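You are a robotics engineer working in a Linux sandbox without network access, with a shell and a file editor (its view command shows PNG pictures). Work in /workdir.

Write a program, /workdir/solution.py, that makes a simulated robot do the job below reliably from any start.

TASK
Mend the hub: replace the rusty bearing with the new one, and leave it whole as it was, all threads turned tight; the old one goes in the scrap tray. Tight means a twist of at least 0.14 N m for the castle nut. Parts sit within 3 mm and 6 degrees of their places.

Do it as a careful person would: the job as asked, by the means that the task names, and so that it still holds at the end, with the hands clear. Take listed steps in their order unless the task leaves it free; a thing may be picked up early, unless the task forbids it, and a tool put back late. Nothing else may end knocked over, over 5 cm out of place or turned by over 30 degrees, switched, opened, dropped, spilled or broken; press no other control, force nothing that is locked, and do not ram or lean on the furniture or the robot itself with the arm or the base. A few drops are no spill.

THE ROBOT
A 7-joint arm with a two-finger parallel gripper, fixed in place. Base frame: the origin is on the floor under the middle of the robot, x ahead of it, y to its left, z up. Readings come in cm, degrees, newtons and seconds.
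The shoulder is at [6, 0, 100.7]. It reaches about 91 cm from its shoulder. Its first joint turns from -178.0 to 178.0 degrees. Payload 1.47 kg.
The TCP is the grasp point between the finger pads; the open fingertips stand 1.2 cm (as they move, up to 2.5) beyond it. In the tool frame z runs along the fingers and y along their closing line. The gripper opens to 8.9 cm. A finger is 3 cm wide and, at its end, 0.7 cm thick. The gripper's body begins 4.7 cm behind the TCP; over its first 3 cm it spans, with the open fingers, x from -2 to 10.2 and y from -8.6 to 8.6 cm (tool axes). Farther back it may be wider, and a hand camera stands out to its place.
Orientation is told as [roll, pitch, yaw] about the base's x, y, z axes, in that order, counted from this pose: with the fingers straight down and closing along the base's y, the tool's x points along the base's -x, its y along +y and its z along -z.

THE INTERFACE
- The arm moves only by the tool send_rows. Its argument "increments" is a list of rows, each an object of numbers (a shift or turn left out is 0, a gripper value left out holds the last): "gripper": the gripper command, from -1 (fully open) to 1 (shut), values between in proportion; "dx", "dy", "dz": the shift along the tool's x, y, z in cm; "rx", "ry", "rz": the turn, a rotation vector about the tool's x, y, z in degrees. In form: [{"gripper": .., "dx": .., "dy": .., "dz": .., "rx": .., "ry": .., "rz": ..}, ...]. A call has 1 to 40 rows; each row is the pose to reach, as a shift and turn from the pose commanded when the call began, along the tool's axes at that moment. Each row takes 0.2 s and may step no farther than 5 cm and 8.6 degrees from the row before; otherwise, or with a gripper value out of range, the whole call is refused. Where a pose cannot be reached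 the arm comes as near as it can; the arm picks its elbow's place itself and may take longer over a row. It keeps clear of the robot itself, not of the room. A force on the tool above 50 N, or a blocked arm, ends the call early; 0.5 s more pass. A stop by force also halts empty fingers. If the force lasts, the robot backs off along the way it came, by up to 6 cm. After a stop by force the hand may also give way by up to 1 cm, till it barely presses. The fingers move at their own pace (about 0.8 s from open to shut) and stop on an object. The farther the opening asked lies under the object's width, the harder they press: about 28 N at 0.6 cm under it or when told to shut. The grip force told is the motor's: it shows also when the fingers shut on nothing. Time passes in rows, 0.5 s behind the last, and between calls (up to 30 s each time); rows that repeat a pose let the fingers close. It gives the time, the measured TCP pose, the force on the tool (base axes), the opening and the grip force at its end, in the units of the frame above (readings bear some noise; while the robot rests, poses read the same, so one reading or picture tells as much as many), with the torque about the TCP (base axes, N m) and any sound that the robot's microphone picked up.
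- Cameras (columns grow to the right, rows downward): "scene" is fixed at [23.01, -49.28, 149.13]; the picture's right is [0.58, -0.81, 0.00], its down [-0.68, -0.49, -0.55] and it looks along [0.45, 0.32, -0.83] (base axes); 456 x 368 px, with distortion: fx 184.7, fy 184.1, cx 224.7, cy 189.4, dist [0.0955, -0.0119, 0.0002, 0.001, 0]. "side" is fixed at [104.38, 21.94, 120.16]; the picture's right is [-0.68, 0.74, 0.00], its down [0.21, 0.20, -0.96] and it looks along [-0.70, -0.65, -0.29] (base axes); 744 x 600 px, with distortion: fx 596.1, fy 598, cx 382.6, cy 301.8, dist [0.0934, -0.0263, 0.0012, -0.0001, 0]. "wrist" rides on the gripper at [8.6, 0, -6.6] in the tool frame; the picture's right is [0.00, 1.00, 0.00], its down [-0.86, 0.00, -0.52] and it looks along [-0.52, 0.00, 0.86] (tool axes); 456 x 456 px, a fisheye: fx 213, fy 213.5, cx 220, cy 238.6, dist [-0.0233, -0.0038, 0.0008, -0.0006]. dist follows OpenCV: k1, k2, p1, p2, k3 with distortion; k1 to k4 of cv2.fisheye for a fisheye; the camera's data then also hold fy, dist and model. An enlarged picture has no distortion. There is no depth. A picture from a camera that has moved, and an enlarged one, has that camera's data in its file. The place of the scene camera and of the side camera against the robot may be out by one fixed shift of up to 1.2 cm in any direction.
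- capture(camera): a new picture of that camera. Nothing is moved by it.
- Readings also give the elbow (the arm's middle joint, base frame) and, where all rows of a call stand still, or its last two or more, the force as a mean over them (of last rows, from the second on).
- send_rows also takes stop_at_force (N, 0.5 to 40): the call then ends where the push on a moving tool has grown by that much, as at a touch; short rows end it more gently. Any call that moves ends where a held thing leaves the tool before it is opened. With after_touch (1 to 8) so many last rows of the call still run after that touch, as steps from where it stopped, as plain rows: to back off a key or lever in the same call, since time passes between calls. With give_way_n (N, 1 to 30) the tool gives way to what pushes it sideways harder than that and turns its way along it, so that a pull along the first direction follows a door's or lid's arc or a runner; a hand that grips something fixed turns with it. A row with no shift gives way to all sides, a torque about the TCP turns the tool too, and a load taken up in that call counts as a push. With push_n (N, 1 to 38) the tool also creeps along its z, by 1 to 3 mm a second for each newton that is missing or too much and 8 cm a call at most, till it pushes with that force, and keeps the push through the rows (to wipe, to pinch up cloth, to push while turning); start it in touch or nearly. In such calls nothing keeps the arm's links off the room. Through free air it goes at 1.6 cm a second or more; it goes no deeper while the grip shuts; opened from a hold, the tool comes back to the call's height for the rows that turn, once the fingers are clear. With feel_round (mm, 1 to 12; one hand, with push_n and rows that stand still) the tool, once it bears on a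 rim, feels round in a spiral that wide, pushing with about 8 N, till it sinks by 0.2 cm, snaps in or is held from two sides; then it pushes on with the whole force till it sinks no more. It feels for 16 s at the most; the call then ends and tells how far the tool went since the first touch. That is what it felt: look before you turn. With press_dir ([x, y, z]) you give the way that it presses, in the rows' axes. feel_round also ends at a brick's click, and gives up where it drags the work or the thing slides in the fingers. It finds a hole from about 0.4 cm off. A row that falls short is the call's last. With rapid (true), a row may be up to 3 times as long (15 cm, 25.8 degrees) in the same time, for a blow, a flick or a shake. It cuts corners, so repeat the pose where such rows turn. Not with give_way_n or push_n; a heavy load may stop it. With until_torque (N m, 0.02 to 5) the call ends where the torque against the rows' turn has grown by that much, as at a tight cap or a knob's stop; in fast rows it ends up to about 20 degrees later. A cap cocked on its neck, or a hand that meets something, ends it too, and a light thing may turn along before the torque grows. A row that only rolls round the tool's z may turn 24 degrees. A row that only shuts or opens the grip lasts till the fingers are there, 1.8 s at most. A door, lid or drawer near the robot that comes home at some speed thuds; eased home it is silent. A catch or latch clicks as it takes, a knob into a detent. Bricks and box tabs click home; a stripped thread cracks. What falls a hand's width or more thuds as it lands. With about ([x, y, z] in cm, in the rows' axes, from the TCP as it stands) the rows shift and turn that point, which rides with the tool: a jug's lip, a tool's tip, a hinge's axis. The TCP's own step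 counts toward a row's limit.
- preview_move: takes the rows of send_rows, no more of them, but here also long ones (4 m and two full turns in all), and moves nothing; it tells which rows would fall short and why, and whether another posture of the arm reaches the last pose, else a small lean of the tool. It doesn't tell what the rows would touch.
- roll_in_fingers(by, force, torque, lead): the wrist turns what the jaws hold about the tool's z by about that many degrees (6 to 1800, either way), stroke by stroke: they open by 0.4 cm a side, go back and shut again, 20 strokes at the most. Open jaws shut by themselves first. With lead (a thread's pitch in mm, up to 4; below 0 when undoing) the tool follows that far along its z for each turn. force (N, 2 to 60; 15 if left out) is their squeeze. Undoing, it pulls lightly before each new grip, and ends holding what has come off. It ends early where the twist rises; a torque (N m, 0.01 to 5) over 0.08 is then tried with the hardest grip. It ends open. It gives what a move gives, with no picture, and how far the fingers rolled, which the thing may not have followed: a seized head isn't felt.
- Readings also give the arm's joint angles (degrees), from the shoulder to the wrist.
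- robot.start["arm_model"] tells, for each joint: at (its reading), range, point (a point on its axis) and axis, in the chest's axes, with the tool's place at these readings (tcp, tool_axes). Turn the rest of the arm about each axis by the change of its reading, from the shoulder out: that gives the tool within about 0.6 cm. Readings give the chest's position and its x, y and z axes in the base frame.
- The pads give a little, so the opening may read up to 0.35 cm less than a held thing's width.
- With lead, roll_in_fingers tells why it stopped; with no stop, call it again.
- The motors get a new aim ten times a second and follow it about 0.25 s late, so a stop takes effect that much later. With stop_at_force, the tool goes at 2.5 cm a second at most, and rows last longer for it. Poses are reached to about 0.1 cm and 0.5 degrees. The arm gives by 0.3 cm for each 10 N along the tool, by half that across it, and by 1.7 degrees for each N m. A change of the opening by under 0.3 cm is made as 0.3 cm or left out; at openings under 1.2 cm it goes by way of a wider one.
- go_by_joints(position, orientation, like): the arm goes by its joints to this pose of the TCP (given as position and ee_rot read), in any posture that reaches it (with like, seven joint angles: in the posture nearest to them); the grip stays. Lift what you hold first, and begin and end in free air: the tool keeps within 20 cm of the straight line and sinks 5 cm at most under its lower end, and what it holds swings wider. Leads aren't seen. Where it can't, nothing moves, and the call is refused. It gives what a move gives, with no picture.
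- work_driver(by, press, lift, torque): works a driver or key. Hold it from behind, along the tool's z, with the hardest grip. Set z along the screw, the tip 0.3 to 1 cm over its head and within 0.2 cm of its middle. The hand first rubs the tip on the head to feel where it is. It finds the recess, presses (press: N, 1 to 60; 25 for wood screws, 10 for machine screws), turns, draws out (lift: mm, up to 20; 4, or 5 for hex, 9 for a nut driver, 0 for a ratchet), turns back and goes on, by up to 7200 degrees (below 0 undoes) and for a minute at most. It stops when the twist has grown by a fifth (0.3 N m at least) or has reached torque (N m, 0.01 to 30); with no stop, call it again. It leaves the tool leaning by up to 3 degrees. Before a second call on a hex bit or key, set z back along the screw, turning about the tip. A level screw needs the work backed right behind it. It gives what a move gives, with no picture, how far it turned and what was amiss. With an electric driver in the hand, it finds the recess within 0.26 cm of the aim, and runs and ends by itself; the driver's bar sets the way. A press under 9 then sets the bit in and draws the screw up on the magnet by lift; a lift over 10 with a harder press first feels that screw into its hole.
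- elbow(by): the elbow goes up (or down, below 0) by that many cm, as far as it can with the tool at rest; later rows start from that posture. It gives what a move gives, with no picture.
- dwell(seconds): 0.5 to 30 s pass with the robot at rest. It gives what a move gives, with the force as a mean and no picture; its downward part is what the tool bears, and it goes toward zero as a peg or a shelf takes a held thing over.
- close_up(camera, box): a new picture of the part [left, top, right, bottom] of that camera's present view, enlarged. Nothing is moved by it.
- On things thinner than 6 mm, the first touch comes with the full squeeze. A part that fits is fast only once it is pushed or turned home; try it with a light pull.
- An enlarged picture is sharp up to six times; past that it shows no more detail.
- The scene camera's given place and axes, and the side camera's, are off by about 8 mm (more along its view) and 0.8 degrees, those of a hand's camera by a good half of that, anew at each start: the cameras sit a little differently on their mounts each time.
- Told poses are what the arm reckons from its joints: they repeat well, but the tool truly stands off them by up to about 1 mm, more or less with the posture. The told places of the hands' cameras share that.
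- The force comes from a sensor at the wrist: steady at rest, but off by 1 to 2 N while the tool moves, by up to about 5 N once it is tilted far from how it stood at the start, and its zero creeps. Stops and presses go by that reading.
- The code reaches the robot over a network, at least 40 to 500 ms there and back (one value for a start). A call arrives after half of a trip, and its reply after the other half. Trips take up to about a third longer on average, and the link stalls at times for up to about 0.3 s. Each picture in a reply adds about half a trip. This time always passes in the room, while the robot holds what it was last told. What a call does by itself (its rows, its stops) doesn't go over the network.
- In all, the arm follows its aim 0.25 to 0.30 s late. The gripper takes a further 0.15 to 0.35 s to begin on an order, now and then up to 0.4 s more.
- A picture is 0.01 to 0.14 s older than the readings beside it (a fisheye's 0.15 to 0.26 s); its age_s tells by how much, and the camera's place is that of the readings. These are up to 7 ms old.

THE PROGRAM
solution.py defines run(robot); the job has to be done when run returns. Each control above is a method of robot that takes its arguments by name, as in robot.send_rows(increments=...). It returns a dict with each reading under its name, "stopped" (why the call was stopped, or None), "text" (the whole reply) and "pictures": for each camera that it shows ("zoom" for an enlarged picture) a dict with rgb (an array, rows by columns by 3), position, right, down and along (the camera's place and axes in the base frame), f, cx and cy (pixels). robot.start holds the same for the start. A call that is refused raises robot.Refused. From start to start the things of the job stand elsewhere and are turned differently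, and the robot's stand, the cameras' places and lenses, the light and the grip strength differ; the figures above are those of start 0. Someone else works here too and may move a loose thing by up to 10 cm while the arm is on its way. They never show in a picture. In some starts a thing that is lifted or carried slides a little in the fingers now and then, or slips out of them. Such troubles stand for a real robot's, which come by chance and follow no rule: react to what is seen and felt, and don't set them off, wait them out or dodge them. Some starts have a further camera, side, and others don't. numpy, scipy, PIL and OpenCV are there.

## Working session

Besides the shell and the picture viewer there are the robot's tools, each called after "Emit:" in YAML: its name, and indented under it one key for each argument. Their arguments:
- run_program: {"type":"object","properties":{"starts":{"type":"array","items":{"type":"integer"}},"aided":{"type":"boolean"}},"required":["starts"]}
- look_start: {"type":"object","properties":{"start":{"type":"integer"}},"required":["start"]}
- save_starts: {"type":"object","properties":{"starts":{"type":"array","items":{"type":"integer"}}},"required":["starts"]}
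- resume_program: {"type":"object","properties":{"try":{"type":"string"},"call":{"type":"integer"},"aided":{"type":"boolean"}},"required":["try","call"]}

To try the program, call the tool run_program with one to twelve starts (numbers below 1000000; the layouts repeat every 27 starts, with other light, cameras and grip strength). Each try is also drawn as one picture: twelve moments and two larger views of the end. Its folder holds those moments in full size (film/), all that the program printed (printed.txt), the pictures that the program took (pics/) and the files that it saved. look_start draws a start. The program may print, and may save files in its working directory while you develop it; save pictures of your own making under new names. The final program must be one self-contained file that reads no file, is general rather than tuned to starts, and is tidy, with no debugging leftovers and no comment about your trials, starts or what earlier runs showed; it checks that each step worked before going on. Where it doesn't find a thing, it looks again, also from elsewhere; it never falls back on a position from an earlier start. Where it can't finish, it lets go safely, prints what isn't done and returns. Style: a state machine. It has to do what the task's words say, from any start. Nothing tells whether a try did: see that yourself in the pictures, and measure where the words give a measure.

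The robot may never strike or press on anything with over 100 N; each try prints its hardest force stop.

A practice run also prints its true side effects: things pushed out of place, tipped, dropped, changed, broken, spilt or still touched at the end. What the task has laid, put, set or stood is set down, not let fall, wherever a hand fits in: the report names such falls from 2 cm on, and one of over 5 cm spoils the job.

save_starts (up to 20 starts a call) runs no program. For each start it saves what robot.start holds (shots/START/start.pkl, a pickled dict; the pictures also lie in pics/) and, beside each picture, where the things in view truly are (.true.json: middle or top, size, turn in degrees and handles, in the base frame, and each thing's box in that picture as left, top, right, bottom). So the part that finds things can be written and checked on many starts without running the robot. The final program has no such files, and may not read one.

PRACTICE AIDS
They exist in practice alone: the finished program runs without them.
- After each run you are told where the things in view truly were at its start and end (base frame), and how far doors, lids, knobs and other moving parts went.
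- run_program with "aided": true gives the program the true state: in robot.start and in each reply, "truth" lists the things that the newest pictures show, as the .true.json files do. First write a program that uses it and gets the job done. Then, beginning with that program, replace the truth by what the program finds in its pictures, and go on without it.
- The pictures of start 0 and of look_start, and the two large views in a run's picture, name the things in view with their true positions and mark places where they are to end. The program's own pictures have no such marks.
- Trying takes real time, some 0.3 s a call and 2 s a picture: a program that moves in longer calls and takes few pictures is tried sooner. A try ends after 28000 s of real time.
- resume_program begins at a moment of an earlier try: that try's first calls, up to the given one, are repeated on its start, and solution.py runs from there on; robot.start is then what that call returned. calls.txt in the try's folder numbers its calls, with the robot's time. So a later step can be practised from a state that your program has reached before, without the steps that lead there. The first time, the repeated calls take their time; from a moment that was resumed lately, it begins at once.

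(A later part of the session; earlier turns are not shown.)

```bash
cd /workdir; cat src/f_site.py
```

```text
# ----------------------------------------------------------------- looking

USUAL_BENCH_HEIGHT = 74.0
HUB_SEAT = 3.4
TRAVEL_HEIGHT = 18.0
LOOK_HEIGHT = 34.0

# Poses about the hub: (turn, tilt, back, aside, height).
CALIBRATION_POSES = ((0, 20, 25, 0, 34), (0, 50, 22, 0, 26), (65, 20, 12, -13, 27), (0, 30, 10, 0, 22),
                     (0, 0, 8.6, 0, 24), (-65, 20, 12, 13, 27))
SURVEY_POSES = ((-50, 20, 18, 20, 28), (0, 10, 25, 0, 30), (50, 20, 18, -20, 28), (0, 20, 8, 0, 30))
FURTHER_POSES = ((-30, 0, 6, 24, 24), (0, 0, 30, 16, 24), (0, 0, 30, -16, 24), (30, 0, 6, -24, 24))


class Site:
    """What the robot knows of the bench, and the looking that keeps it up to date."""

    def __init__(self, arm):
        self.arm = arm
        self.cap = Part('dust cap', CAP, 'steel', 9.3, 5.48, 1.1, 0.28)
        self.nut = Part('castle nut', NUT, 'black', 11.45, 2.4, 0.3, 0.14, period=60, phase=30)
        self.lock_washer = Part('toothed washer', LOCK_WASHER, 'blue', 11.2, 3.1, -0.3, 0.25, period=30,
                                lies=(0, 25), spares=(0.7,), makeshift=(-PINCH_TILT, 20))
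        self.washer = Part('spindle washer', WASHER, 'brass', 10.9, 3.84, -0.2, 0.25,
                           lies=(0, 25), spares=(0.7,), makeshift=(-PINCH_TILT, 20))
        self.outer_bearing = Part('outer bearing', OUTER_BEARING, 'steel', 9.2, 3.9, 0.9, 0.3, touch=6.0)
        self.hub = Hub('hub', HUB, 'green', HUB_SEAT, 5.47, 3.0, 0.22, period=90,
                       lies=(0, 20, 40, 70, 110, 131, 155, 180), makeshift=(0, 25, 52), touch=7.0)
        self.old_bearing = Part('rusty bearing', BEARING, 'rust', 3.4, 4.45, 0.15, 0.2, faces=(1, -1))
        self.new_bearing = Part('new bearing', BEARING, 'steel', 3.4, 4.45, 0.15, 0.33, touch=6.0)
        self.parts = [self.cap, self.nut, self.lock_washer, self.washer, self.outer_bearing, self.hub,
                      self.old_bearing, self.new_bearing]
        self.bench = None
        self.bench_rgb = None
        self.heading = None
        self.views = []
        self.first_views = []   # of the bench before anything was moved
        self.axis_sightings = collections.defaultdict(list)     # by the tilt of the hand

    # -- what is known

    def on_spindle(self, part):
        return part.pose is not None and part.pose.tilt < 45 and apart(part.pose.origin, self.bench.foot) < 0.6

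    def above_seat(self, part):
        return part.pose.origin[2] - self.bench.z - part.seat

    def seated(self, part):
        return self.on_spindle(part) and -0.5 < self.above_seat(part) < 0.35

    def seat_pose(self, part, yaw=0.0):
        return Pose(self.bench.foot + part.seat * UP, turn(yaw * UP))

    def placed(self, but=None):
        """Shapes and poses of what is known; a part is left out with all that shares its axis."""
        placed = [(SPINDLE, Pose(self.bench.foot))] + [(p.shape, p.pose) for p in self.parts if p.pose and p is not but]
        if self.hub.pose:
            placed.append((RIDERS, self.hub.pose))
        return [item for item in placed if not (but and but.pose and apart(item[1].origin, but.pose.origin) < 0.6)]

    # -- getting about

    def travel(self, position, axes):
        """Go up to where nothing is in the way, across, and down again with care."""
        arm, safe = self.arm, self.bench.z + TRAVEL_HEIGHT
        if apart(arm.position, position) > 1.0 or np.linalg.norm(arm.way_to(position, axes)[1]) > 10:
            if arm.position[2] < safe - 0.1:
                arm.move(at_height(arm.position, safe), step=2.5)
            arm.move(at_height(position, max(position[2], safe)), axes)
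        else:
            arm.move(at_height(position, max(position[2], arm.position[2])), axes)
        if arm.position[2] > position[2] + 0.1 and arm.sink(position[2], guard=6, slow=0):
            raise Trouble('something is in the way')

    def pose_about(self, point, turned, tilt, back, aside, height):
        position = point - back * toward(self.heading) + aside * toward(self.heading + 90)
        return at_height(position, self.bench.z + height), attitude(self.heading + turned, tilt)

    def tour(self, poses):
        """Go to each of these poses about the hub that the arm can reach."""
        for about in poses:
            pose = self.pose_about(self.bench.foot, *about)
            if apart(pose[0], self.arm.shoulder) > NEAREST and self.arm.can_reach([pose]):
                self.travel(*pose)
                yield pose

    def go_home(self):
        """Stand back from the hub with the elbow up and the wrist unwound."""
        arm, home = self.arm, self.pose_about(self.bench.foot, *CALIBRATION_POSES[0])
        self.travel(at_height(arm.position, max(arm.position[2], self.bench.z + TRAVEL_HEIGHT)), arm.axes)
        with contextlib.suppress(OutOfReach):
            self.travel(home[0], arm.axes)
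        arm.go_by_joints(*home)

    def straighten_arm(self):
        if max(abs(self.arm.joints[2]), abs(self.arm.joints[4])) > 45:
            self.go_home()

    # -- the hub, the camera and the bench

    def hub_guesses(self):
        """Green patches in the pictures at hand, then in pictures from all round."""
        arm = self.arm
        views = [View(p) for name, p in arm.robot.start['pictures'].items() if name != 'wrist'] + [arm.first_view]
        yield from self.green_patches(views)
        for heading in (0, -45, -90, -135, 45, 90, 135):
            arm.go_by_joints(at_height(arm.shoulder + 38 * toward(heading), USUAL_BENCH_HEIGHT + 38),
                             attitude(heading, 35))
            yield from self.green_patches([arm.wide_view()])

    def green_patches(self, views):
        points = grid(at_height(self.arm.shoulder, USUAL_BENCH_HEIGHT + HUB_SEAT + FLANGE_TOP), 80, 1.0)
        share = sum(colour_share([v], 'green', np.median(v.rgb[v.rgb.max(2) > 25], 0), points) for v in views)
        found = patches(share / len(views), points, HUB.radius, 0.12)
        return [point for point, _ in found if 30 < apart(point, self.arm.shoulder) < 76][:2]

    def find_hub(self):
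        arm = self.arm
        for guess in self.hub_guesses():
            azimuth = heading_of(guess - arm.shoulder)
            arm.go_by_joints(at_height(guess - 22 * toward(azimuth), USUAL_BENCH_HEIGHT + LOOK_HEIGHT),
                             attitude(azimuth, 35))
            for flange in self.green_patches([arm.wide_view()]):
                view = arm.close_view(flange, 11)
                pose = self.fit_capped_hub([view], Pose(flange - FLANGE_TOP * UP), across(view, flange, 2.0, 3.0))
                pose = fit_turned([view], HUB, pose, level(0.1), self.hub.period, [(CAP, self.cap_on(pose))])
                if pose.score > self.hub.least_score:
                    return self.set_hub(pose)
        raise Trouble('the hub was not found')

    def cap_on(self, hub_pose):
        return Pose(hub_pose.origin + (self.cap.seat - HUB_SEAT) * UP)

    def fit_capped_hub(self, views, pose, freedoms):
        for _ in range(2):
            pose = fit(views, HUB, pose, freedoms, [(CAP, self.cap_on(pose))])
            freedoms = 0.4 * np.array(freedoms)
        return pose

    def set_hub(self, pose):
        azimuth = heading_of(pose.origin - self.arm.shoulder)
        self.heading = azimuth + wrap(pose.yaw - azimuth, 90)
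        self.bench = Bench(pose.origin - HUB_SEAT * UP)
        self.hub.pose = self.seat_pose(self.hub, self.heading)
        self.cap.pose = self.seat_pose(self.cap)
        for part in self.parts:
            part.last_seen = self.bench.foot

    def calibrate(self):
        """Learn how the wrist camera sits on its mount, from the fingers and from views of the flange all round."""
        arm, hub = self.arm, self.hub.pose
        flange = hub.point(FLANGE_TOP * UP)
        arm.mount_error = np.zeros(6)
        close, sightings, self.views = [], [], []
        for _ in self.tour(CALIBRATION_POSES):
            view = arm.close_view(flange, 9)
            pose = self.fit_capped_hub([view], hub, across(view, flange, 1.5, 1.2) + spins(3 * UP))
            if pose.score > self.hub.least_score:
                close.append(view)
                sightings.append(pose.point(FLANGE_TOP * UP))
            self.views.append(arm.wide_view())
        if len(close) < 5:
            raise Trouble('too few views show the hub')
        error, flange, miss = mount_error(close, sightings, np.median([seen_tcp(v) for v in self.views], axis=0))
        if miss > 0.6:
            raise Trouble('the views of the hub do not agree')
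        arm.mount_error = error
        for view in close + self.views:
            view.remount(error)
        pose = self.fit_capped_hub(close, Pose(flange - FLANGE_TOP * UP, hub.axes), spins(3 * UP))
        self.set_hub(pose)

    def survey(self, poses=SURVEY_POSES, keep=False):
        """Look over the bench and map what stands on it."""
        bench = self.bench
        self.views = self.views if keep else []
        self.views += [self.arm.wide_view() for _ in self.tour(poses)]
        near = grid(bench.foot - 10 * toward(self.heading), 20, 2.0)
        self.bench_rgb = np.median(np.vstack([v.sample(v.rgb, near)[v.shows(near)] for v in self.views]), 0)
        bench.carve(self.views, self.bench_rgb)
        self.see_tray(self.views)
        for part in self.parts:
            if part.pose:
                self.note(part, part.pose)

    def see_tray(self, views):
        """Find the red tray in these views; tells if they show it whole."""
        bench = self.bench
        share = colour_share(views, 'red', self.bench_rgb, bench.points + 0.8 * TRAY_RIM * UP)
        red = cv2.morphologyEx((share > 0.6).astype(np.uint8), cv2.MORPH_OPEN, disc(0.5, bench.CELL))
        count, labels = cv2.connectedComponents(red)
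        for label in range(1, count):
            middle, size, angle = cv2.minAreaRect(bench.points[labels == label][:, :2].astype(np.float32))
            if np.all(np.abs(sorted(size, reverse=True) - TRAY_SIZE) < 2.2):
                bench.tray = Pose([*middle, bench.z], turn((angle + 90 * (size[0] < size[1])) * UP))
                bench.forget(bench.in_tray(bench.points, 1.5))
                return True
        return False

    def see_tray_again(self):
        """Make sure of the tray's place."""
        for pose in itertools.islice(self.viewpoints(self.bench.tray.origin - 4 * toward(self.heading)), 2):
            self.travel(*pose)
            if self.see_tray([self.arm.wide_view()]):
                return
        self.survey()
        if not self.see_tray(self.views):
            raise Trouble('the scrap tray was not found')

    def see_axis(self, tilt=0.0):
        """Measure the spindle's axis from above, with the hand as it will work there."""
        arm, bench = self.arm, self.bench
        back = max((attitude(0, tilt) @ CAMERA_PLACE)[0], 6.5)
        self.straighten_arm()
        self.travel(*self.pose_about(bench.foot, 0, tilt, back, 0, TRAVEL_HEIGHT))
        view = arm.close_view(bench.foot + SPINDLE.height * UP, 2.5)
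        pose = best_of(fit([view], SPINDLE, Pose(bench.foot), level(reach)) for reach in (0.2, 0.6))
        if pose.score < 0.2:
            raise Trouble('the spindle cannot be made out')
        self.axis_sightings[tilt].append(pose.origin)
        bench.foot = np.median(self.axis_sightings[tilt], axis=0)

    # -- the parts

    def note(self, part, pose):
        part.pose, part.last_seen = pose, pose.origin
        self.bench.forget(self.bench.distances(part.middle(pose)) <= part.shape.radius + 1.5)

    def recognise(self, part, pose, views):
        """Take a fitted pose for the part's if the edges and the colour bear it out; tells if they do."""
        part.pose = None
        twin = any(p.pose and p.shape is part.shape and apart(p.pose.origin, pose.origin) < 1 for p in self.parts)
        if twin or pose.score < part.least_score:
            return False
        mirroring = part.colour == 'steel' and pose.score > 1.5 * part.least_score
        shares = [colour_share([v], part.colour, self.bench_rgb, silhouette(v, part.shape, pose)).mean() for v in views]
        if mirroring or min(shares) > 0.25:
            self.note(part, pose)
        return part.pose is not None

    def look(self, part, guess, reach=0.8):
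        """Look at the place where the part should be; tells if it is there."""
        view = self.arm.close_view(part.middle(guess), part.shape.radius + reach + 1)
        part.pose, period = guess, part.period
        if not self.on_spindle(part):
            freedoms, others = level(reach), self.placed(but=part)
            if 12 < guess.tilt < 168:
                freedoms, period = freedoms + spins(8 * UP), 0
        elif part in (self.cap, self.hub):
            freedoms, others = level(0.2) + slides(reach * UP), []
        else:
            spindle = Pose(self.bench.foot)
            if part.shape is not BEARING:   # the tip in the same picture is the better measure of the axis
                spindle = fit([view], SPINDLE, spindle, level(0.35))
            guess = Pose(at_height(spindle.origin, guess.origin[2]), guess.axes)
            reach *= min(1.0, apart(view.eye, guess.origin) / 6)    # straight from above, height does not show
            freedoms, others = slides(0.15 * view.hand[1][:, 1], reach * UP), [(SPINDLE, spindle)]
        return self.recognise(part, fit_turned([view], part.shape, guess, freedoms, period, others), [view])

    def viewpoints(self, point):
        """Free poses from which a place is seen, each from another side."""
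        grown = self.bench.grown(self.placed())
        for turned, tilt, back in ((0, 0, -2), (80, 0, -2), (-80, 0, -2), (0, 35, 14), (60, 35, 14), (-60, 35, 14),
                                   (0, 55, 25), (0, -10, -6)):
            heading = self.heading + turned
            pose = at_height(point - back * toward(heading), self.bench.z + TRAVEL_HEIGHT), attitude(heading, tilt)
            if (apart(pose[0], self.arm.shoulder) > NEAREST and self.bench.room(grown, *pose, FULL_OPENING) >= 1
                    and self.arm.can_reach([pose])):
                yield pose

    def look_from_above(self, part, guess):
        """Go and look at the place where the part should be, from a second side too if need be."""
        for pose in itertools.islice(self.viewpoints(part.middle(guess)), 2):
            self.travel(*pose)
            if self.look(part, guess):
                return True
        return False

    def examine(self, part, place):
        """Look at a place from two sides; tells if the part lies there, whichever way."""
        views = []
        for pose in itertools.islice(self.viewpoints(place), 2):
            self.travel(*pose)
            views.append(self.arm.close_view(place + part.shape.height / 2 * UP, part.shape.radius + 3))
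        if not views:
            return False
        others, rough = self.placed(), []
        for tilt in part.lies:
            step = 20 if 45 < tilt < 135 else 45
            headings = range(0, 360, step) if tilt % 180 else range(0, int(part.period) or 1, 15)
            freedoms = level(1.5) + slides(0.5 * UP) + spins(8 * UP)
            spun = {0, part.period / 2} if tilt % 180 else {0}
            poses = (part.resting(tilt, place, heading, spin) for heading in headings for spin in spun)
            rough.append(best_of(fit(views, part.shape, pose, freedoms, others) for pose in poses))
        for reach, rise in ((0.5, 0.5), (0.2, 0.2), (0.15, 0.02)):
            freedoms = level(reach) + slides(rise * UP) + spins(*(25 * reach * np.eye(3)))
            rough = [fit(views, part.shape, part.not_below(pose, self.bench.z), freedoms, others) for pose in rough]
        return self.recognise(part, best_of(rough), views)

    def ground(self):
        """The places on which a dropped part may lie."""
        bench = self.bench
        points = bench.points + np.minimum(bench.heights([]), TRAY_FLOOR)[..., None] * UP
        if self.hub.pose:
            points[bench.distances(self.hub.pose.origin) < HUB.radius, 2] = self.hub.pose.origin[2] + FLANGE_TOP
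        return points

    def likely_places(self, part, colour):
        """Where the survey shows a new patch of the part's size in this colour, the most likely first."""
        bench, points = self.bench, self.ground()
        now, before = (colour_share(views, colour, self.bench_rgb, points + part.shape.height / 2 * UP)
                       for views in (self.views, self.first_views))
        known = [p for p in self.parts if p.pose and p is not self.hub]
        places = [(point, strength - apart(point, part.last_seen) / 150) for point, strength in
                  patches(now * (1 - 0.7 * before), points, part.shape.radius, 0.15)
                  if apart(point, bench.foot) > 2 and bench.clutter[bench.cells(point)] < 8 + 2 * part.shape.radius
                  and all(apart(point, p.pose.origin) > p.shape.radius for p in known)]
        return [point for point, _ in sorted(places, key=lambda place: -place[1])]

    def search(self, part):
        """Find a part wherever it lies: on the spindle, on the hub, in the tray or on the bench."""
        part.pose = None
        if apart(part.last_seen, self.bench.foot) < 4:
            if self.look_from_above(part, self.seat_pose(part).moved(np.r_[0.3 * UP, 0, 0, 0])):
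                return
        elif self.examine(part, self.ground()[self.bench.cells(part.last_seen)]):
            return
        self.survey()
        self.comb(part)

    def comb(self, part):
        """Examine the places that the survey suggests; failing those, survey further out."""
        tried = []
        for further, colour in ((False, part.colour), (True, part.colour), (False, 'thing')):
            if further:
                self.survey(FURTHER_POSES, keep=True)
            fresh = [p for p in self.likely_places(part, colour) if all(apart(p, t) > 1.5 for t in tried)]
            for place in fresh[:4]:
                tried.append(place)
                if self.examine(part, place):
                    return
        raise Trouble(f'the {part.name} was not found')
```

```bash
cd /workdir; cat src/g_hands.py
```

```text
# ---------------------------------------------------------------- handling

FOOT_TILT = 52.0        # only a slanted hand gets down to the spindle's foot
FAR_TILT = 25.0         # a slanted hand reaches further, too
CLEARANCE = 1.5         # between a carried part and what it passes over
LEAST_OBSTACLE = 3.5    # a carried part clears this height anywhere
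ANY_TILT = 90
SQUEEZE = 0.8           # the opening asked lies this far under the part's width
LIES_STILL = 0.978      # the levelness at which a part that is let go stays in its place
DRAG = 4.5              # how far a part that is hemmed in is drawn
MOUNT_STAGES = (13.6, 10.6, 8.0, 5.9, 4.7)
WASHER_STAGES = (8.0, 5.9)  # the hub's heights just before the spindle's tip meets its washers

Way = collections.namedtuple('Way', 'heading tilt spare')


class Hands:
    """Takes parts, carries them and sets them down."""

    def __init__(self, arm, site):
        self.arm, self.site = arm, site
        self.held = None
        self.grasp = None       # the held part's pose in the tool's frame
        self.failed_ways = []
        self.misses = collections.Counter()     # of each part, since it was last dragged clear

    # -- taking

    def ways(self, part, tilt):
        """The ways to take the part; on the spindle there is only one."""
        site = self.site
        if not site.on_spindle(part):
            return part.ways(site.heading, tilt)
        heading = min((way[0] for way in part.ways(site.heading, 0)), key=lambda h: abs(wrap(h - site.heading)))
        return [(heading, FOOT_TILT if part.shape is BEARING else 0, 0)]

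    def choose_way(self, part, tilt):
        site, bench = self.site, self.site.bench
        grown = bench.grown(site.placed(but=part))
        rated = []
        for heading, slant, drawback in self.ways(part, tilt):
            position, axes = part.grip_pose(part.pose, heading, slant)
            drawback += abs(wrap(heading - site.heading)) / 150 * (1 + max(slant, 0) / 25)
            drawback += sum(2 * np.allclose(axes, a, atol=0.3) + np.allclose(axes[2], a[2], atol=0.1)
                            for p, a in self.failed_ways if apart(position, p) < 2)
            for spare in part.spares:
                opening = part.span(part.pose, heading) + spare
                if not bench.pinches_tray(position, axes, opening):
                    room = bench.room(grown, position, axes, opening)
                    rated.append((drawback - room - 0.7 * spare, Way(heading, slant, spare), position, axes))
        unreachable = set()
        for _, way, position, axes in sorted(rated, key=lambda rating: rating[0])[:60]:
            if way[:2] not in unreachable and self.reachable(position, axes):
                return way
            unreachable.add(way[:2])
        raise Missed(f'the fingers cannot get at the {part.name}')

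    def reachable(self, position, axes):
        return self.arm.can_reach([(at_height(position, self.site.bench.z + TRAVEL_HEIGHT), axes), (position, axes)])

    def hover(self, position):
        return at_height(position, min(position[2] + 7, self.site.bench.z + TRAVEL_HEIGHT))

    def aim_at(self, part, tilt):
        """Hover over the part until a look bears out the way in which it is to be taken."""
        arm, site = self.arm, self.site
        if part.pose is None:
            site.search(part)
        if site.on_spindle(part) and part is not site.cap:
            site.see_axis(FOOT_TILT if part.shape is BEARING else 0.0)
        way = self.choose_way(part, tilt)
        for _ in range(4):
            position, axes = part.grip_pose(part.pose, *way[:2])
            arm.opening = min(part.span(part.pose, way.heading) + way.spare, FULL_OPENING)
            site.travel(self.hover(position), axes)
            if site.look(part, part.pose):
                headings = (heading for heading, _, _ in self.ways(part, tilt))
                way = way._replace(heading=min(headings, key=lambda heading: abs(wrap(heading - way.heading))))
            else:
                site.search(part)
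                way = self.choose_way(part, tilt)
            position, axes = part.grip_pose(part.pose, *way[:2])
            if apart(position, arm.position) < 0.9 and np.allclose(axes, arm.axes, atol=0.12):
                return way
        raise Trouble(f'the {part.name} does not stay where it is seen')

    def straddle(self, part, tilt=0.0):
        """Bring the open fingers round the part; returns the width at which they will meet it."""
        arm = self.arm
        way = self.aim_at(part, tilt)
        position, axes = part.grip_pose(part.pose, *way[:2])
        width = part.grip_width(part.pose, way.heading)
        arm.opening = min(part.span(part.pose, way.heading) + way.spare, FULL_OPENING)
        arm.move(at_height(position, arm.position[2]), axes)
        arm.trim()
        if not arm.sink(position[2], guard=3):
            arm.trim()
        elif arm.position[2] > position[2] + 0.45 - min(part.grip_height, 0):
            self.failed_ways.append((position, axes))
            raise Missed(f'the fingers were stopped above the {part.name}')
        elif part.thin:     # fingers that do not press on the ground ride over it
            arm.move(arm.position - 0.4 * UP)
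        else:
            arm.move(arm.position + (0.03 + (fingertip(width) - fingertip(arm.opening)) * -axes[2, 2]) * UP)
        return width

    def pick(self, part, tilt=0.0):
        """Take the part, unscrewing it if it is the nut on its thread, and lift it clear."""
        arm, site = self.arm, self.site
        width = self.straddle(part, tilt)
        if part is site.nut and site.on_spindle(part):
            grasp = part.resting(0, np.zeros(3), part.phase)
            grasp = Pose([0, 0, arm.frame.local(part.pose.origin)[2]], attitude(0).T @ grasp.axes)
            reason = arm.roll(by=-1800, force=30, torque=0.5, lead=-THREAD_PITCH)
            if 'still held' not in reason:
                raise Trouble(f'the {part.name} did not come off: {reason}')
        else:
            grasp = Pose(arm.frame.local(part.pose.origin), arm.frame.axes.T @ part.pose.axes)
        arm.set_opening(width - SQUEEZE)
        if abs(arm.hand[2] - width) > 0.45:
            self.failed_ways.append((arm.position, arm.axes))
            raise Missed(f'the fingers did not close on the {part.name}')
        self.held, self.grasp, arm.held_width, part.pose = part, self.squared(part, grasp), arm.hand[2], None
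        self.lift()

    @staticmethod
    def squared(part, grasp):
        """The grasp after the closing pads have centred the part and squared it up."""
        axis = grasp.axes[:, 2]
        square = unit(axis * ([1, 0, 1] if abs(axis[1]) < 0.7 else [0, 1, 0]))
        axes = turn(np.degrees(np.cross(axis, square))) @ grasp.axes
        return Pose(part.middle(grasp) * [1, 0, 1] - part.shape.height / 2 * axes[:, 2], axes)

    def fetch(self, part, tilt=0.0, leeway=5):
        """Get the part into the hand upright and at this tilt, setting it down in between as often as that takes."""
        if part is self.site.hub:
            self.right_hub()
        elif self.misses[part] >= 2 and part.pose and not self.site.on_spindle(part):
            self.drag_clear(part)
        for _ in range(6):
            try:
                self.pick(part, tilt)
            except Missed:
                self.misses[part] += 1
                raise
            upright = part.levelness(attitude(0, self.levelling_tilt()) @ self.grasp.axes) > 0.99
            if upright and abs(self.levelling_tilt() - tilt) < leeway:
                return
            self.park(tilt)
        raise Trouble(f'the {part.name} cannot be set upright')

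    def drag_clear(self, part):
        """Press the shut fingers on a part that is hemmed in, and draw it to where there is more room."""
        arm, site, bench = self.arm, self.site, self.site.bench
        middle, placed = part.middle(part.pose), site.placed(but=part)
        clear = bench.clearance(bench.heights(placed) > part.lowest(part.pose) - bench.z + 0.3)
        if clear[bench.cells(middle)] > part.shape.radius + 2.5:
            return
        paths = [middle + np.outer((0.3, 1, 2, DRAG), toward(heading)) for heading in range(0, 360, 15)]
        start, *_, end = max(paths, key=lambda path: clear[bench.cells(path)].sum())
        position, grown = at_height(start, part.highest(part.pose) + fingertip(0)), bench.grown(placed)
        attitudes = [attitude(site.heading + turned) for turned in (0, 45, -45, 90, -90)]
        axes = max(attitudes, key=lambda axes: (self.reachable(position, axes), bench.room(grown, position, axes, 0)))
        self.misses[part], arm.opening = 0, 0
        site.travel(self.hover(position), axes)
        arm.sink(position[2] - 1.2, guard=5, slow=2.0)
        if arm.position[2] < position[2] + 0.3:
            part.pose, part.last_seen = None, end
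            arm.move(arm.position - 0.2 * UP)
            arm.move(arm.position + end - start, step=0.4)
        arm.move(self.hover(arm.position), step=1.0)
        arm.set_opening(FULL_OPENING)

    # -- a hub that has fallen over

    def right_hub(self):
        """Tip it from its nose onto its side, and from there onto its foot."""
        site, hub = self.site, self.site.hub
        for _ in range(4):
            if hub.pose is None:
                site.search(hub)
            pose, axis = hub.pose, hub.pose.axes[:, 2]
            if hub.upright(pose):
                return
            site.straighten_arm()
            if pose.tilt > 160:
                way = self.clearest_way(pose.origin)
                hinge = pose.point(HUB.height * UP) + NOSE_RADIUS * way
                self.tip_hub([(pose.origin + 1.3 * UP, attitude(heading_of(-way)))], hub.width, hinge, way, 44)
                hub.last_seen = hinge + 1.5 * way
            else:
                way, rim = -unit(FLAT * axis), unit(UP - axis[2] * axis)
                hinge = pose.point(FLANGE_TOP * UP) - HUB.radius * rim
                if not site.bench.seen_bare(hinge + 13 * way):
                    raise Trouble('the hub would be tipped off the bench')
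                self.tip_hub(hub.flange_grips(rim), FLANGE_TOP - FLANGE_FOOT, hinge, way, pose.tilt - 62)
                hub.last_seen = hinge + HUB.radius * way
        raise Trouble('the hub cannot be set upright')

    def clearest_way(self, place):
        """The direction in which it has room to roll over from a place; across the arm is the easiest."""
        bench = self.site.bench
        heights, outward = bench.heights(self.site.placed(but=self.site.hub)), unit(place - self.arm.shoulder)

        def drawback(way):
            in_the_way = sum(heights[bench.distances(place + step * way) < 8].mean() for step in (7, 14))
            return in_the_way + apart(place + 10 * way, bench.foot) / 20 + abs(way @ outward) / 2

        return min((toward(heading) for heading in range(0, 360, 20)), key=drawback)

    def tip_hub(self, grips, width, hinge, way, angle):
        """Take it by one of these grips, swing it this way over a hinge on the bench and let it fall on."""
        arm, site, bench = self.arm, self.site, self.site.bench
        arm.opening = width + 2.4
        swings = [turn(a * np.cross(UP, way)) for a in np.arange(0, angle, 3)]
        grown = bench.grown(site.placed(but=site.hub))
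        paths = [[(hinge + swing @ (position - hinge), swing @ axes) for swing in swings] for position, axes in grips]
        paths.sort(key=lambda path: -min(bench.room(grown, *pose, arm.opening) for pose in path[::5]))
        for path in paths:
            position, axes = path[0]
            above = at_height(position, bench.z + TRAVEL_HEIGHT), attitude(heading_of(axes[:, 0]))
            before = position - 4 * axes[:, 2], axes
            if arm.can_reach([above, before, *path[::5], path[-1]]):
                break
        else:
            raise Trouble('the hub is out of reach')
        site.travel(*above)
        site.hub.pose = None
        if arm.move(*before, step=0.5, guard=7) or arm.move(position, step=0.5, guard=4):
            raise Trouble('the fingers were stopped above the hub')
        arm.set_opening(width - SQUEEZE)
        arm.follow(path)
        arm.set_opening(width + 2.4)
        arm.move(arm.position - 5 * arm.axes[:, 2], step=1.0)

    # -- holding

    def held_pose(self):
        frame = self.arm.frame
        return Pose(frame.point(self.grasp.origin), frame.axes @ self.grasp.axes)

    def check_grasp(self):
        """See how the part sits in the fingers now, most often as before or lower; returns the view."""
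        part, guess, frame = self.held, self.held_pose(), self.arm.frame
        x, y, z = frame.axes.T
        view = self.arm.close_view(part.middle(guess), part.shape.radius + 1.5)
        small = slides(0.08 * y) + (spins(4 * guess.axes[:, 2]) if part.period else [])
        others = [(SPINDLE, Pose(self.site.bench.foot))]
        best = fit([view], part.shape, guess, slides(0.8 * UP) + small, others)
        for reach, swing, gain in ((0.3, 0, 1.03), (1.5, 0, 1.03), (0.4, 8, 1.12)):
            pose = fit([view], part.shape, best, slides(reach * x, reach * z) + spins(swing * y) + small, others)
            if pose.score > best.score * (1.25 if part is self.site.nut else gain):
                best = pose
        if best.score >= part.least_score:
            self.grasp = Pose(frame.local(best.origin), frame.axes.T @ best.axes)
        return view

    def passing_heights(self, poses):
        """For each pose, the lowest height of the TCP at which hand and held part clear what is below."""
        bench = self.site.bench
        tops = bench.z + CLEARANCE + np.clip(bench.grown(self.site.placed())[-1], LEAST_OBSTACLE, SPINDLE.height)
        load = self.grasp.point(np.vstack([self.held.shape.hull, np.zeros(3)]))
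        body = np.vstack([hand_points(round(self.arm.held_width, 1)), load])
        return np.array([(tops[bench.cells(position + body @ axes.T)] - body @ axes[2]).max()
                         for position, axes in poses])

    def lift(self):
        """Raise the held part until it is clear of its surroundings."""
        arm = self.arm
        for _ in range(3):
            height = self.passing_heights([(arm.position, arm.axes)])[0]
            if height < arm.position[2] + 0.25:
                break
            arm.move(at_height(arm.position, height), step=2.0)
            self.check_grasp()

    def carry(self, position, axes):
        """Take the held part to above a pose, slowly and no higher than need be: a slip then does little harm."""
        arm = self.arm
        shift, spin = arm.way_to(at_height(position, arm.position[2]), axes)
        shares = np.linspace(0, 1, math.ceil(max(np.linalg.norm(shift), np.linalg.norm(spin) / 5)) + 2)
        poses = [(arm.position + arm.axes @ (share * shift), arm.axes @ turn(share * spin)) for share in shares]
        heights = self.passing_heights(poses)
        heights[0] = max(heights[0], arm.position[2])
        heights = np.minimum(np.maximum.accumulate(heights), np.maximum.accumulate(heights[::-1])[::-1])
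        steps = np.arange(len(poses))
        heights = (heights - 1.5 * np.maximum(np.abs(steps[:, None] - steps) - 1, 0)).max(1)
        if heights[0] > arm.position[2] + 0.5:
            arm.move(at_height(arm.position, heights[0]), step=2.0)
        arm.follow([(at_height(position, height), axes) for (position, axes), height in zip(poses, heights)])

    def levelling_tilt(self, least=LEAST_TILT, most=MOST_TILT):
        """The tilt of the hand that brings the held part nearest to upright; its present one if that will do."""
        tilts = np.arange(least, most + 0.1, 0.5)
        best = max(tilts, key=lambda tilt: self.held.levelness(attitude(0, tilt) @ self.grasp.axes))
        present = round(math.degrees(math.asin(self.arm.axes[2, 0])))
        return present if abs(best - present) < 2 and least <= present <= most else best

    def hand_pose(self, place, heading, tilt):
        """Where the hand is when the held part stands on the place."""
        axes = attitude(heading, tilt)
        pose = Pose(axes @ self.grasp.origin, axes @ self.grasp.axes)
        return place - at_height(self.held.middle(pose), self.held.lowest(pose)), axes

    # -- setting down

    def descend(self, place, heading, stages, tilts=(LEAST_TILT, MOST_TILT)):
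        """Lower the held part onto a place, aiming anew at each stage's height; tells how far above it touched."""
        arm, bench, part = self.arm, self.site.bench, self.held

        def aim(point):
            return self.hand_pose(point, heading, self.levelling_tilt(*tilts))

        self.carry(*aim(place))
        for stage in stages:
            if arm.sink(aim(at_height(place, bench.z + stage))[0][2], part.touch, slow=1.2):
                break
            place = self.see_through_bore(self.check_grasp(), place)
            arm.move(*aim(at_height(place - self.washers_offset(place, stage), bench.z + stage)))
            arm.trim()
        else:
            arm.sink(aim(place)[0][2] - 0.8, part.touch, slow=2.0)
        self.check_grasp()
        return part.lowest(self.held_pose()) - place[2]

    def release(self):
        """Open the fingers and draw them off; returns the pose in which the part was left."""
        arm, part, pose = self.arm, self.held, self.held_pose()
        opening, arm.held_width, self.held = arm.held_width + 1.4, None, None
        part.last_seen = pose.origin
        arm.set_opening(opening)
        if part.levelness(pose.axes) < LIES_STILL:      # it may fall toward the hand
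            arm.move(arm.position - 2 * part.shape.radius * arm.axes[:, 2], step=1.0)
        arm.move(self.hover(arm.position), step=2.0)
        return pose

    def free_spots(self, part):
        """Bare places for the part, the best first: near the hub, and out of the slanted hand's way."""
        site, bench = self.site, self.site.bench
        taken = bench.heights(site.placed(but=part)) > 0
        goals = [site.seat_pose(site.new_bearing), site.new_bearing.pose, bench.tray]
        for goal in filter(None, goals if part is not site.new_bearing else []):
            pose = site.new_bearing.grip_pose(Pose(goal.origin), site.heading, FOOT_TILT)
            taken |= bench.underside(*pose, 6.5) < part.shape.height + 2.5
        if part is not site.hub and site.on_spindle(site.hub):
            for spot in self.free_spots(site.hub)[:1]:
                taken |= bench.distances(spot) < HUB.radius + 1
        clear = bench.clearance(taken) - part.shape.radius
        reach = bench.distances(self.arm.shoulder)
        cost = bench.distances(bench.foot) - 5 * np.minimum(clear, 3.5)
        cost[(clear < 0.5) | (reach < NEAREST + 3) | (reach > FARTHEST) | (bench.distances(bench.foot) > 38)] = np.inf
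        spots = []
        while np.isfinite(cost.min()) and len(spots) < 40:
            spots.append(bench.points[np.unravel_index(np.argmin(cost), cost.shape)])
            cost[bench.distances(spots[-1]) < 3] = np.inf
        return spots

    def choose_place(self, places, tilt, next_tilt):
        """The first place and heading with room for the hand now and at the next grip, else the roomiest."""
        site, part = self.site, self.held
        grown = site.bench.grown(site.placed())
        crown = attitude(0, tilt) @ self.grasp.axes[:, 2]
        aside = heading_of(crown) if abs(crown[2]) < 0.5 else 0     # left on its side, it is to point the hand's way
        rated = []
        for rank, place in enumerate(places):
            for turned in (0, 30, -30, 60, -60, 90, -90) if aside or max(tilt, next_tilt) > 20 else (0,):
                heading = site.heading + turned
                poses = self.hand_pose(place, heading - aside, tilt), part.grip_pose(Pose(place), heading, next_tilt)
                room = min(site.bench.room(grown, *pose, part.width + 1.6) for pose in poses)
                rated.append((rank / 30 + abs(turned) / 150 - room, place, heading - aside, poses))
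        for _ in range(2):
            for _, place, heading, poses in sorted(rated, key=lambda rating: rating[0])[:40]:
                if all(self.reachable(*pose) for pose in poses):
                    return place, heading
            self.untwist()
        raise Trouble(f'there is no place for the {part.name}')

    def set_down(self, places, next_tilt=0.0):
        """Set the held part on one of the places, as near upright as the hand can turn it, and look at it."""
        site, part = self.site, self.held
        place, heading = self.choose_place(places, self.levelling_tilt(), next_tilt)
        if self.descend(place, heading, [place[2] - site.bench.z + 3.5]) > 1.3:
            site.bench.clutter[site.bench.distances(place) < part.shape.radius + 1] = TRAY_RIM
            raise Trouble(f'something is under the {part.name}')
        pose = self.release()
        if part.levelness(pose.axes) >= LIES_STILL:
            site.look(part, part.resting(180 * (pose.tilt > 90), at_height(pose.origin, place[2]), pose.yaw))
        site.straighten_arm()

    def park(self, next_tilt=0.0):
        self.set_down(self.free_spots(self.held), next_tilt)

    def see_through_bore(self, view, place):
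        """The place, moved onto the spindle's tip if that shows clearly through the held bearing."""
        bench = self.site.bench
        if self.held is not self.site.new_bearing or apart(place, bench.foot) > 1:
            return place
        pose = fit([view], SPINDLE, Pose(at_height(place, bench.z)), level(0.4), [(BEARING, self.held_pose())])
        return at_height(pose.origin, place[2]) if pose.score > 0.45 else place

    def washers_offset(self, place, stage):
        """How far the washers that ride in the held hub lie off its axis, when they are next to be threaded."""
        site, hub = self.site, self.held_pose()
        if self.held is not site.hub or stage not in WASHER_STAGES or apart(place, site.bench.foot) > 1:
            return 0
        view = self.arm.close_view(hub.point(RIDERS.height * UP), 2.8)
        seen = []
        for part in (site.washer, site.lock_washer):
            guess = Pose(hub.point((part.seat - HUB_SEAT) * UP), hub.axes)
            pose = fit_turned([view], part.shape, guess, level(0.45), part.period)
            if pose.score >= part.least_score:
                seen.append(pose.origin - site.hub.middle(hub))
        return np.clip(FLAT * np.mean(seen, axis=0), -0.25, 0.25) if seen else 0

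    def untwist(self):
        """Put the arm in its usual posture, unless it holds the hub, whose loose washers must stay level."""
        if self.held is not self.site.hub:
            self.site.go_home()

    def mount(self, axis, rest):
        """Lower the held part on this axis until it comes to rest at this height, and keep hold of it."""
        site, part = self.site, self.held
        place, heading, tilts = at_height(axis, site.bench.z + rest), site.heading, (LEAST_TILT, MOST_TILT)
        if part is site.hub:
            heading += wrap(heading_of(self.arm.axes[:, 0]) - self.held_pose().yaw, part.period)
        elif part is site.nut:
            tilts = (0, 0)
        elif part.shape is BEARING:
            tilts = (FOOT_TILT - 3, MOST_TILT)
        if not self.reachable(*self.hand_pose(place, heading, self.levelling_tilt(*tilts))):
            self.untwist()
        stages = [stage for stage in MOUNT_STAGES if stage > rest + 0.6]
        for _ in range(2):
            if self.descend(place, heading, stages, tilts) < 0.5:
                return
            self.lift()
        raise Trouble(f'the {part.name} does not go down on the spindle')

    def tamp(self):
        """Run the fingertips down beside the thread: that levels a washer which hangs askew on it."""
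        arm, site = self.arm, self.site
        arm.opening = 2.2
        for turned in (0, 60):
            site.travel(site.bench.foot + TRAVEL_HEIGHT * UP, attitude(site.heading + turned))
            arm.trim()
            arm.sink(site.bench.z + site.nut.seat + 0.2 + fingertip(arm.opening), guard=8, slow=2.5)

    def lose(self):
        """Note that the held part is gone."""
        self.held.last_seen = self.held_pose().origin
        self.held = self.arm.held_width = None

    def let_go(self):
        """Leave the hand empty, open and clear of everything."""
        arm = self.arm
        if self.held:
            try:
                self.lift()
                self.park()
            except Slipped:
                self.lose()
            except (Trouble, arm.robot.Refused):
                if self.held:
                    arm.sink(self.site.bench.z, self.held.touch)
                    self.release()
        arm.set_opening(arm.hand[2] + 1.2)
        arm.move(at_height(arm.position, max(arm.position[2], self.site.bench.z + TRAVEL_HEIGHT)), step=2.0)
```

```bash
cd /workdir; cat src/h_job.py
```

```text
# --------------------------------------------------------------------- job

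ATTEMPTS = 12
PINCH_ATTEMPTS = 24     # a washer that lies flat gives the pads little hold
NUT_TORQUE = 0.25       # N m; the task asks for at least 0.14
NUT_REST = 12.4         # height at which the nut meets its thread
CAP_PUSH = 25.0


class Job:
    """The state machine. A state checks its own work and names the next; after a trouble it runs again."""

    STEPS = {'find_hub': 'finding the hub',
             'map_bench': 'finding the tray and the new bearing',
             'take_cap_off': 'taking the dust cap off',
             'take_nut_off': 'unscrewing the castle nut',
             'take_hub_off': 'lifting the hub off',
             'scrap_old_bearing': 'laying the rusty bearing in the scrap tray',
             'seat_new_bearing': 'seating the new bearing',
             'put_hub_on': 'putting the hub back',
             'complete_stack': 'putting the outer bearing and the washers back',
             'start_nut': 'putting the castle nut back',
             'tighten_nut': 'tightening the castle nut',
             'press_cap_on': 'pressing the dust cap on',
             'finish': 'making sure that the rusty bearing is still in the tray'}

    def __init__(self, robot):
        self.robot = robot
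        self.arm = Arm(robot)
        self.site = Site(self.arm)
        self.hands = Hands(self.arm, self.site)

    def run(self):
        state, failures = 'find_hub', collections.Counter()
        while state != 'done':
            try:
                state = getattr(self, state)()
            except (Trouble, self.robot.Refused) as trouble:
                print(f'Trouble with {self.STEPS[state]}: {trouble}')
                failures[state] += 1
                self.recover(trouble)
                if failures[state] == (PINCH_ATTEMPTS if state == 'complete_stack' else ATTEMPTS):
                    steps = list(self.STEPS.values())
                    print('Not done: ' + '; '.join(steps[steps.index(self.STEPS[state]):]))
                    return
        print('The hub is mended.')

    def recover(self, trouble):
        if isinstance(trouble, Slipped):
            self.hands.lose()
        if self.site.bench:
            try:
                self.hands.let_go()
                self.site.go_home()
            except (Trouble, self.robot.Refused) as further:
                print(f'Trouble with getting clear: {further}')

    def put_aside(self, part):
        self.hands.fetch(part, leeway=ANY_TILT)
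        self.hands.park()
        if part.pose is None:
            raise Trouble(f'the {part.name} is not where it was set down')

    def put_on(self, part, tilt=0.0, leeway=5):
        """Lay a loose part on its seat, unless it has found its way there already."""
        site, hands = self.site, self.hands
        if part.pose is None:
            site.search(part)
        if not site.seated(part):
            site.see_axis(tilt)
            hands.fetch(part, tilt, leeway)
            hands.mount(site.bench.foot, part.seat)
            pose = hands.release()
            if tilt == FOOT_TILT:
                site.go_home()
            site.look_from_above(part, site.seat_pose(part, pose.yaw))
        if not site.seated(part):
            raise Trouble(f'the {part.name} is not on its seat')

    def see_washers(self):
        """Look for the washers on the spindle; tells if both are seated."""
        site, washers = self.site, (self.site.washer, self.site.lock_washer)
        for part in washers:
            if part.pose is None or site.on_spindle(part):
                site.look_from_above(part, site.seat_pose(part))
        return all(map(site.seated, washers))

    def find_hub(self):
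        self.site.find_hub()
        self.site.calibrate()
        return 'map_bench'

    def map_bench(self):
        site = self.site
        site.survey(keep=True)
        if site.bench.tray is None:
            site.survey(FURTHER_POSES, keep=True)
        if site.bench.tray is None:
            raise Trouble('the scrap tray was not found')
        site.comb(site.new_bearing)
        site.first_views = list(site.views)
        return 'take_cap_off'

    def take_cap_off(self):
        self.put_aside(self.site.cap)
        return 'take_nut_off'

    def take_nut_off(self):
        self.put_aside(self.site.nut)
        return 'take_hub_off'

    def take_hub_off(self):
        site = self.site
        self.put_aside(site.hub)
        site.note(site.old_bearing, site.seat_pose(site.old_bearing))
        return 'scrap_old_bearing'

    def scrap_old_bearing(self):
        site, hands, old = self.site, self.hands, self.site.old_bearing
        if old.pose is None:
            site.search(old)
        site.see_tray_again()
        if not site.bench.in_tray(old.pose.origin):
            tilt = FAR_TILT if apart(site.bench.tray.origin, self.arm.shoulder) > FARTHEST else 0.0
            hands.fetch(old, tilt, ANY_TILT)
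            hands.set_down([site.bench.tray.point([along, 0, TRAY_FLOOR]) for along in (0, 1.5, -1.5)], tilt)
            site.see_tray_again()
        if old.pose is None or not site.bench.in_tray(old.pose.origin):
            raise Trouble(f'the {old.name} is not seen in the tray')
        return 'seat_new_bearing'

    def seat_new_bearing(self):
        self.put_on(self.site.new_bearing, FOOT_TILT)
        return 'put_hub_on'

    def put_hub_on(self):
        self.put_on(self.site.hub)
        return 'complete_stack'

    def complete_stack(self):
        """The outer bearing and the washers ride on with the hub; one that fell off is put back by itself."""
        site = self.site
        if not self.see_washers():
            self.hands.tamp()
            self.see_washers()
        if not site.seated(site.washer):
            for part in filter(site.on_spindle, (site.lock_washer, site.washer)):
                self.put_aside(part)
            self.put_on(site.outer_bearing, leeway=ANY_TILT)
            self.put_on(site.washer, PINCH_TILT, ANY_TILT)
        self.put_on(site.lock_washer, PINCH_TILT, ANY_TILT)
        return 'start_nut'

    def start_nut(self):
        site, hands, nut = self.site, self.hands, self.site.nut
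        if nut.pose is None:
            site.search(nut)
        if not site.on_spindle(nut):
            site.see_axis()
            hands.fetch(nut)
            hands.mount(site.bench.foot, NUT_REST)
            self.arm.roll(by=360, force=20, torque=NUT_TORQUE, lead=THREAD_PITCH, calls=1)
            nut.pose = hands.release()
        return 'tighten_nut'

    def tighten_nut(self):
        site, arm, nut = self.site, self.arm, self.site.nut
        if not site.look_from_above(nut, site.seat_pose(nut).moved(np.r_[0.4 * UP, 0, 0, 0])):
            return 'start_nut'
        self.hands.straddle(nut)
        reason = arm.roll(by=1800, force=20, torque=NUT_TORQUE, lead=THREAD_PITCH)
        arm.move(self.hands.hover(arm.position), step=2.0)
        site.look_from_above(nut, site.seat_pose(nut))
        if 'rose to the torque' not in reason or not site.seated(nut):
            raise Trouble(f'the {nut.name} is not tight on its seat: {reason}')
        return 'press_cap_on'

    def press_cap_on(self):
        site, arm, hands, cap = self.site, self.arm, self.hands, self.site.cap
        if cap.pose is None:
            site.search(cap)
        if apart(cap.pose.origin, site.bench.foot) < HUB.radius:    # an earlier attempt left it on the hub
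            self.put_aside(cap)
        site.see_axis()
        axis = site.hub.pose.origin if site.look(site.hub, site.seat_pose(site.hub, site.heading)) else site.bench.foot
        hands.fetch(cap)
        hands.mount(axis, cap.seat)
        arm.move(arm.position - 2 * UP, step=0.1, guard=CAP_PUSH)
        clicked = 'snap' in arm.reply['text']
        hands.release()
        site.look_from_above(cap, site.seat_pose(cap))
        if not (clicked and site.seated(cap)):
            raise Trouble(f'the {cap.name} has not clicked home')
        return 'finish'

    def finish(self):
        site, old = self.site, self.site.old_bearing
        if old.pose:
            site.look_from_above(old, old.pose)
        self.scrap_old_bearing()
        site.go_home()
        return 'done'


def run(robot):
    Job(robot).run()
```

Emit:
run_program:
  starts: [149,3,16,114,20]

```text
start 149: the program ran to its end; ended at 668 s after 308 calls; force stops 0; side effects: none; picture: runs/075_start149/film.png
truly, at the start (base frame, cm): new bearing middle [56.6, -21.2, 74.8], turned 90.0 degrees; flanged hub body middle [69.3, -26.9, 80.6], turned -135.0 degrees; dust cap middle [69.3, -26.9, 85.5], turned -135.0 degrees; scrap top [47.7, -42.9, 74.4], turned -140.0 degrees; finned cylinder middle [43.8, -15.6, 77.3], turned -45.0 degrees
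truly, at the end (base frame, cm): new bearing middle [69.3, -26.9, 78.2], turned 165.0 degrees; flanged hub body middle [60.7, -36.8, 77.2], turned -135.0 degrees; outer bearing middle [60.8, -36.9, 80.6], turned -134.0 degrees; spindle washer middle [60.8, -36.9, 81.6], turned -134.0 degrees; toothed lock washer middle [60.8, -36.9, 81.9], turned -134.0 degrees; castle nut middle [47.7, -28.3, 74.8], turned 45.0 degrees; dust cap middle [62.8, -6.7, 76.2], turned -134.0 degrees; rusty bearing middle [47.7, -42.4, 75.2], turned -133.0 degrees; scrap top [47.7, -42.9, 74.4], turned -140.0 degrees; leaflet middle [86.4, -48.9, 87.3], turned -144.0 degrees; scrap tray middle [47.7, -42.9, 75.5], turned -140.0 degrees; finned cylinder middle [43.8, -15.6, 77.3], turned -45.0 degrees; copper head gasket middle [70.7, 5.7, 74.1], turned -125.0 degrees
Trouble with seating the new bearing: the new bearing is not on its seat
f(self, *a, **k)
  File "solution.py", line 1085, in survey
    self.bench_rgb = np.median(np.vstack([v.sample(v.rgb, near)[v.shows(near)] for v in self.views]), 0)
                               ~~~~~~~~~^^^^^^^^^^^^^^^^^^^^^^^^^^^^^^^^^^^^^^^^^^^^^^^^^^^^^^^^^^^^
    return _nx.concatenate(arrs, 0, dtype=dtype, casting=casting)
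           ~~~~~~~~~~~~~~~^^^^^^^^^^^^^^^^^^^^^^^^^^^^^^^^^^^^^^^
ValueError: need at least one array to concatenate

start 3: the program ran to its end; ended at 1063 s after 484 calls; force stops 0; side effects: none; picture: runs/075_start3/film.png
truly, at the start (base frame, cm): new bearing middle [45.3, -53.9, 74.8], turned 53.0 degrees; flanged hub body middle [58.7, -44.5, 80.6], turned -135.0 degrees; dust cap middle [58.7, -44.5, 85.5], turned -135.0 degrees; scrap top [33.1, -60.2, 74.4], turned -139.0 degrees; finned cylinder middle [33.2, -33.3, 77.3], turned -45.0 degrees
truly, at the end (base frame, cm): new bearing middle [58.8, -44.6, 78.2], turned 113.0 degrees; flanged hub body middle [58.8, -44.6, 80.6], turned -135.0 degrees; dust cap middle [58.8, -44.6, 85.5], turned -135.0 degrees; rusty bearing middle [33.2, -60.2, 75.2], turned -135.0 degrees; scrap top [33.1, -60.2, 74.4], turned -139.0 degrees; finned cylinder middle [33.2, -33.3, 77.3], turned -45.0 degrees; copper head gasket middle [60.1, -12.0, 74.1], turned -125.0 degrees
The hub is mended.

start 16: the program ran to its end; ended at 1687 s after 844 calls; force stops 0; side effects: none; picture: runs/075_start16/film.png
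truly, at the start (base frame, cm): new bearing middle [50.1, -47.4, 74.8], turned 62.0 degrees; flanged hub body middle [62.2, -41.0, 80.6], turned -135.0 degrees; dust cap middle [62.2, -41.0, 85.5], turned -135.0 degrees; scrap top [31.0, -52.5, 74.4], turned 135.0 degrees
truly, at the end (base frame, cm): new bearing middle [62.2, -41.1, 78.2], turned 33.0 degrees; flanged hub body middle [62.2, -41.0, 80.6], turned -133.0 degrees; dust cap middle [62.2, -41.0, 85.5], turned -135.0 degrees; rusty bearing middle [31.2, -52.5, 75.2], turned -45.0 degrees; scrap top [31.0, -52.5, 74.4], turned 135.0 degrees; finned cylinder middle [36.8, -29.7, 77.3], turned -45.0 degrees; copper head gasket middle [63.7, -8.4, 74.1], turned -125.0 degrees
Trouble with unscrewing the castle nut: the part slipped out of the fingers
Trouble with seating the new bearing: the part slipped out of the fingers
Trouble with putting the castle nut back: the fingers were stopped above the castle nut
Trouble with putting the castle nut back: the fingers were stopped above the castle nut
Trouble with putting the castle nut back: a pose is out of reach
Trouble with putting the castle nut back: the fingers were stopped above the castle nut
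Trouble with putting the castle nut back: the fingers were stopped above the castle nut
Trouble with putting the castle nut back: a pose is out of reach
Trouble with putting the castle nut back: the fingers were stopped above the castle nut
The hub is mended.

start 114: the program ran to its end; ended at 1006 s after 474 calls; force stops 0; side effects: none; picture: runs/075_start114/film.png
truly, at the start (base frame, cm): new bearing middle [65.6, 17.2, 74.8], turned -65.0 degrees; flanged hub body middle [63.0, 30.0, 80.6], turned -90.0 degrees; dust cap middle [63.0, 30.0, 85.5], turned -90.0 degrees; scrap top [58.9, 5.8, 74.4], turned 85.0 degrees; finned cylinder middle [37.0, 20.0, 77.3], turned 0.0 degrees
truly, at the end (base frame, cm): new bearing middle [63.1, 30.0, 78.2], turned -50.0 degrees; flanged hub body middle [63.1, 30.1, 80.6], turned -90.0 degrees; dust cap middle [63.1, 30.1, 85.5], turned -90.0 degrees; rusty bearing middle [58.7, 5.7, 75.2], turned -89.0 degrees; scrap top [58.9, 5.8, 74.4], turned 85.0 degrees; finned cylinder middle [37.0, 20.0, 77.3], turned 0.0 degrees; copper head gasket middle [41.0, 54.0, 74.1], turned -80.0 degrees
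The hub is mended.

start 20: the program ran to its end; ended at 1294 s after 558 calls; force stops 0; side effects: none; picture: runs/075_start20/film.png
truly, at the start (base frame, cm): new bearing middle [47.6, -2.3, 74.8], turned 4.0 degrees; flanged hub body middle [63.0, 20.0, 80.6], turned -90.0 degrees; dust cap middle [63.0, 20.0, 85.5], turned -90.0 degrees; scrap top [60.9, 2.3, 74.4], turned 101.0 degrees; finned cylinder middle [37.0, 10.0, 77.3], turned 0.0 degrees; scrap tray middle [60.9, 2.3, 75.5], turned 101.0 degrees
truly, at the end (base frame, cm): new bearing middle [63.0, 20.0, 78.2], turned -26.0 degrees; flanged hub body middle [63.1, 20.0, 80.6], turned -90.0 degrees; dust cap middle [63.1, 20.0, 85.5], turned -90.0 degrees; rusty bearing middle [61.1, 2.2, 75.2], turned -91.0 degrees; scrap top [60.9, 2.3, 74.4], turned 101.0 degrees; finned cylinder middle [37.0, 10.0, 77.3], turned 0.0 degrees; copper head gasket middle [41.0, 44.0, 74.1], turned -80.0 degrees; scrap tray middle [60.9, 2.3, 75.5], turned 101.0 degrees
Trouble with seating the new bearing: the new bearing is not on its seat
Trouble with seating the new bearing: the new bearing does not stay where it is seen
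The hub is mended.
```

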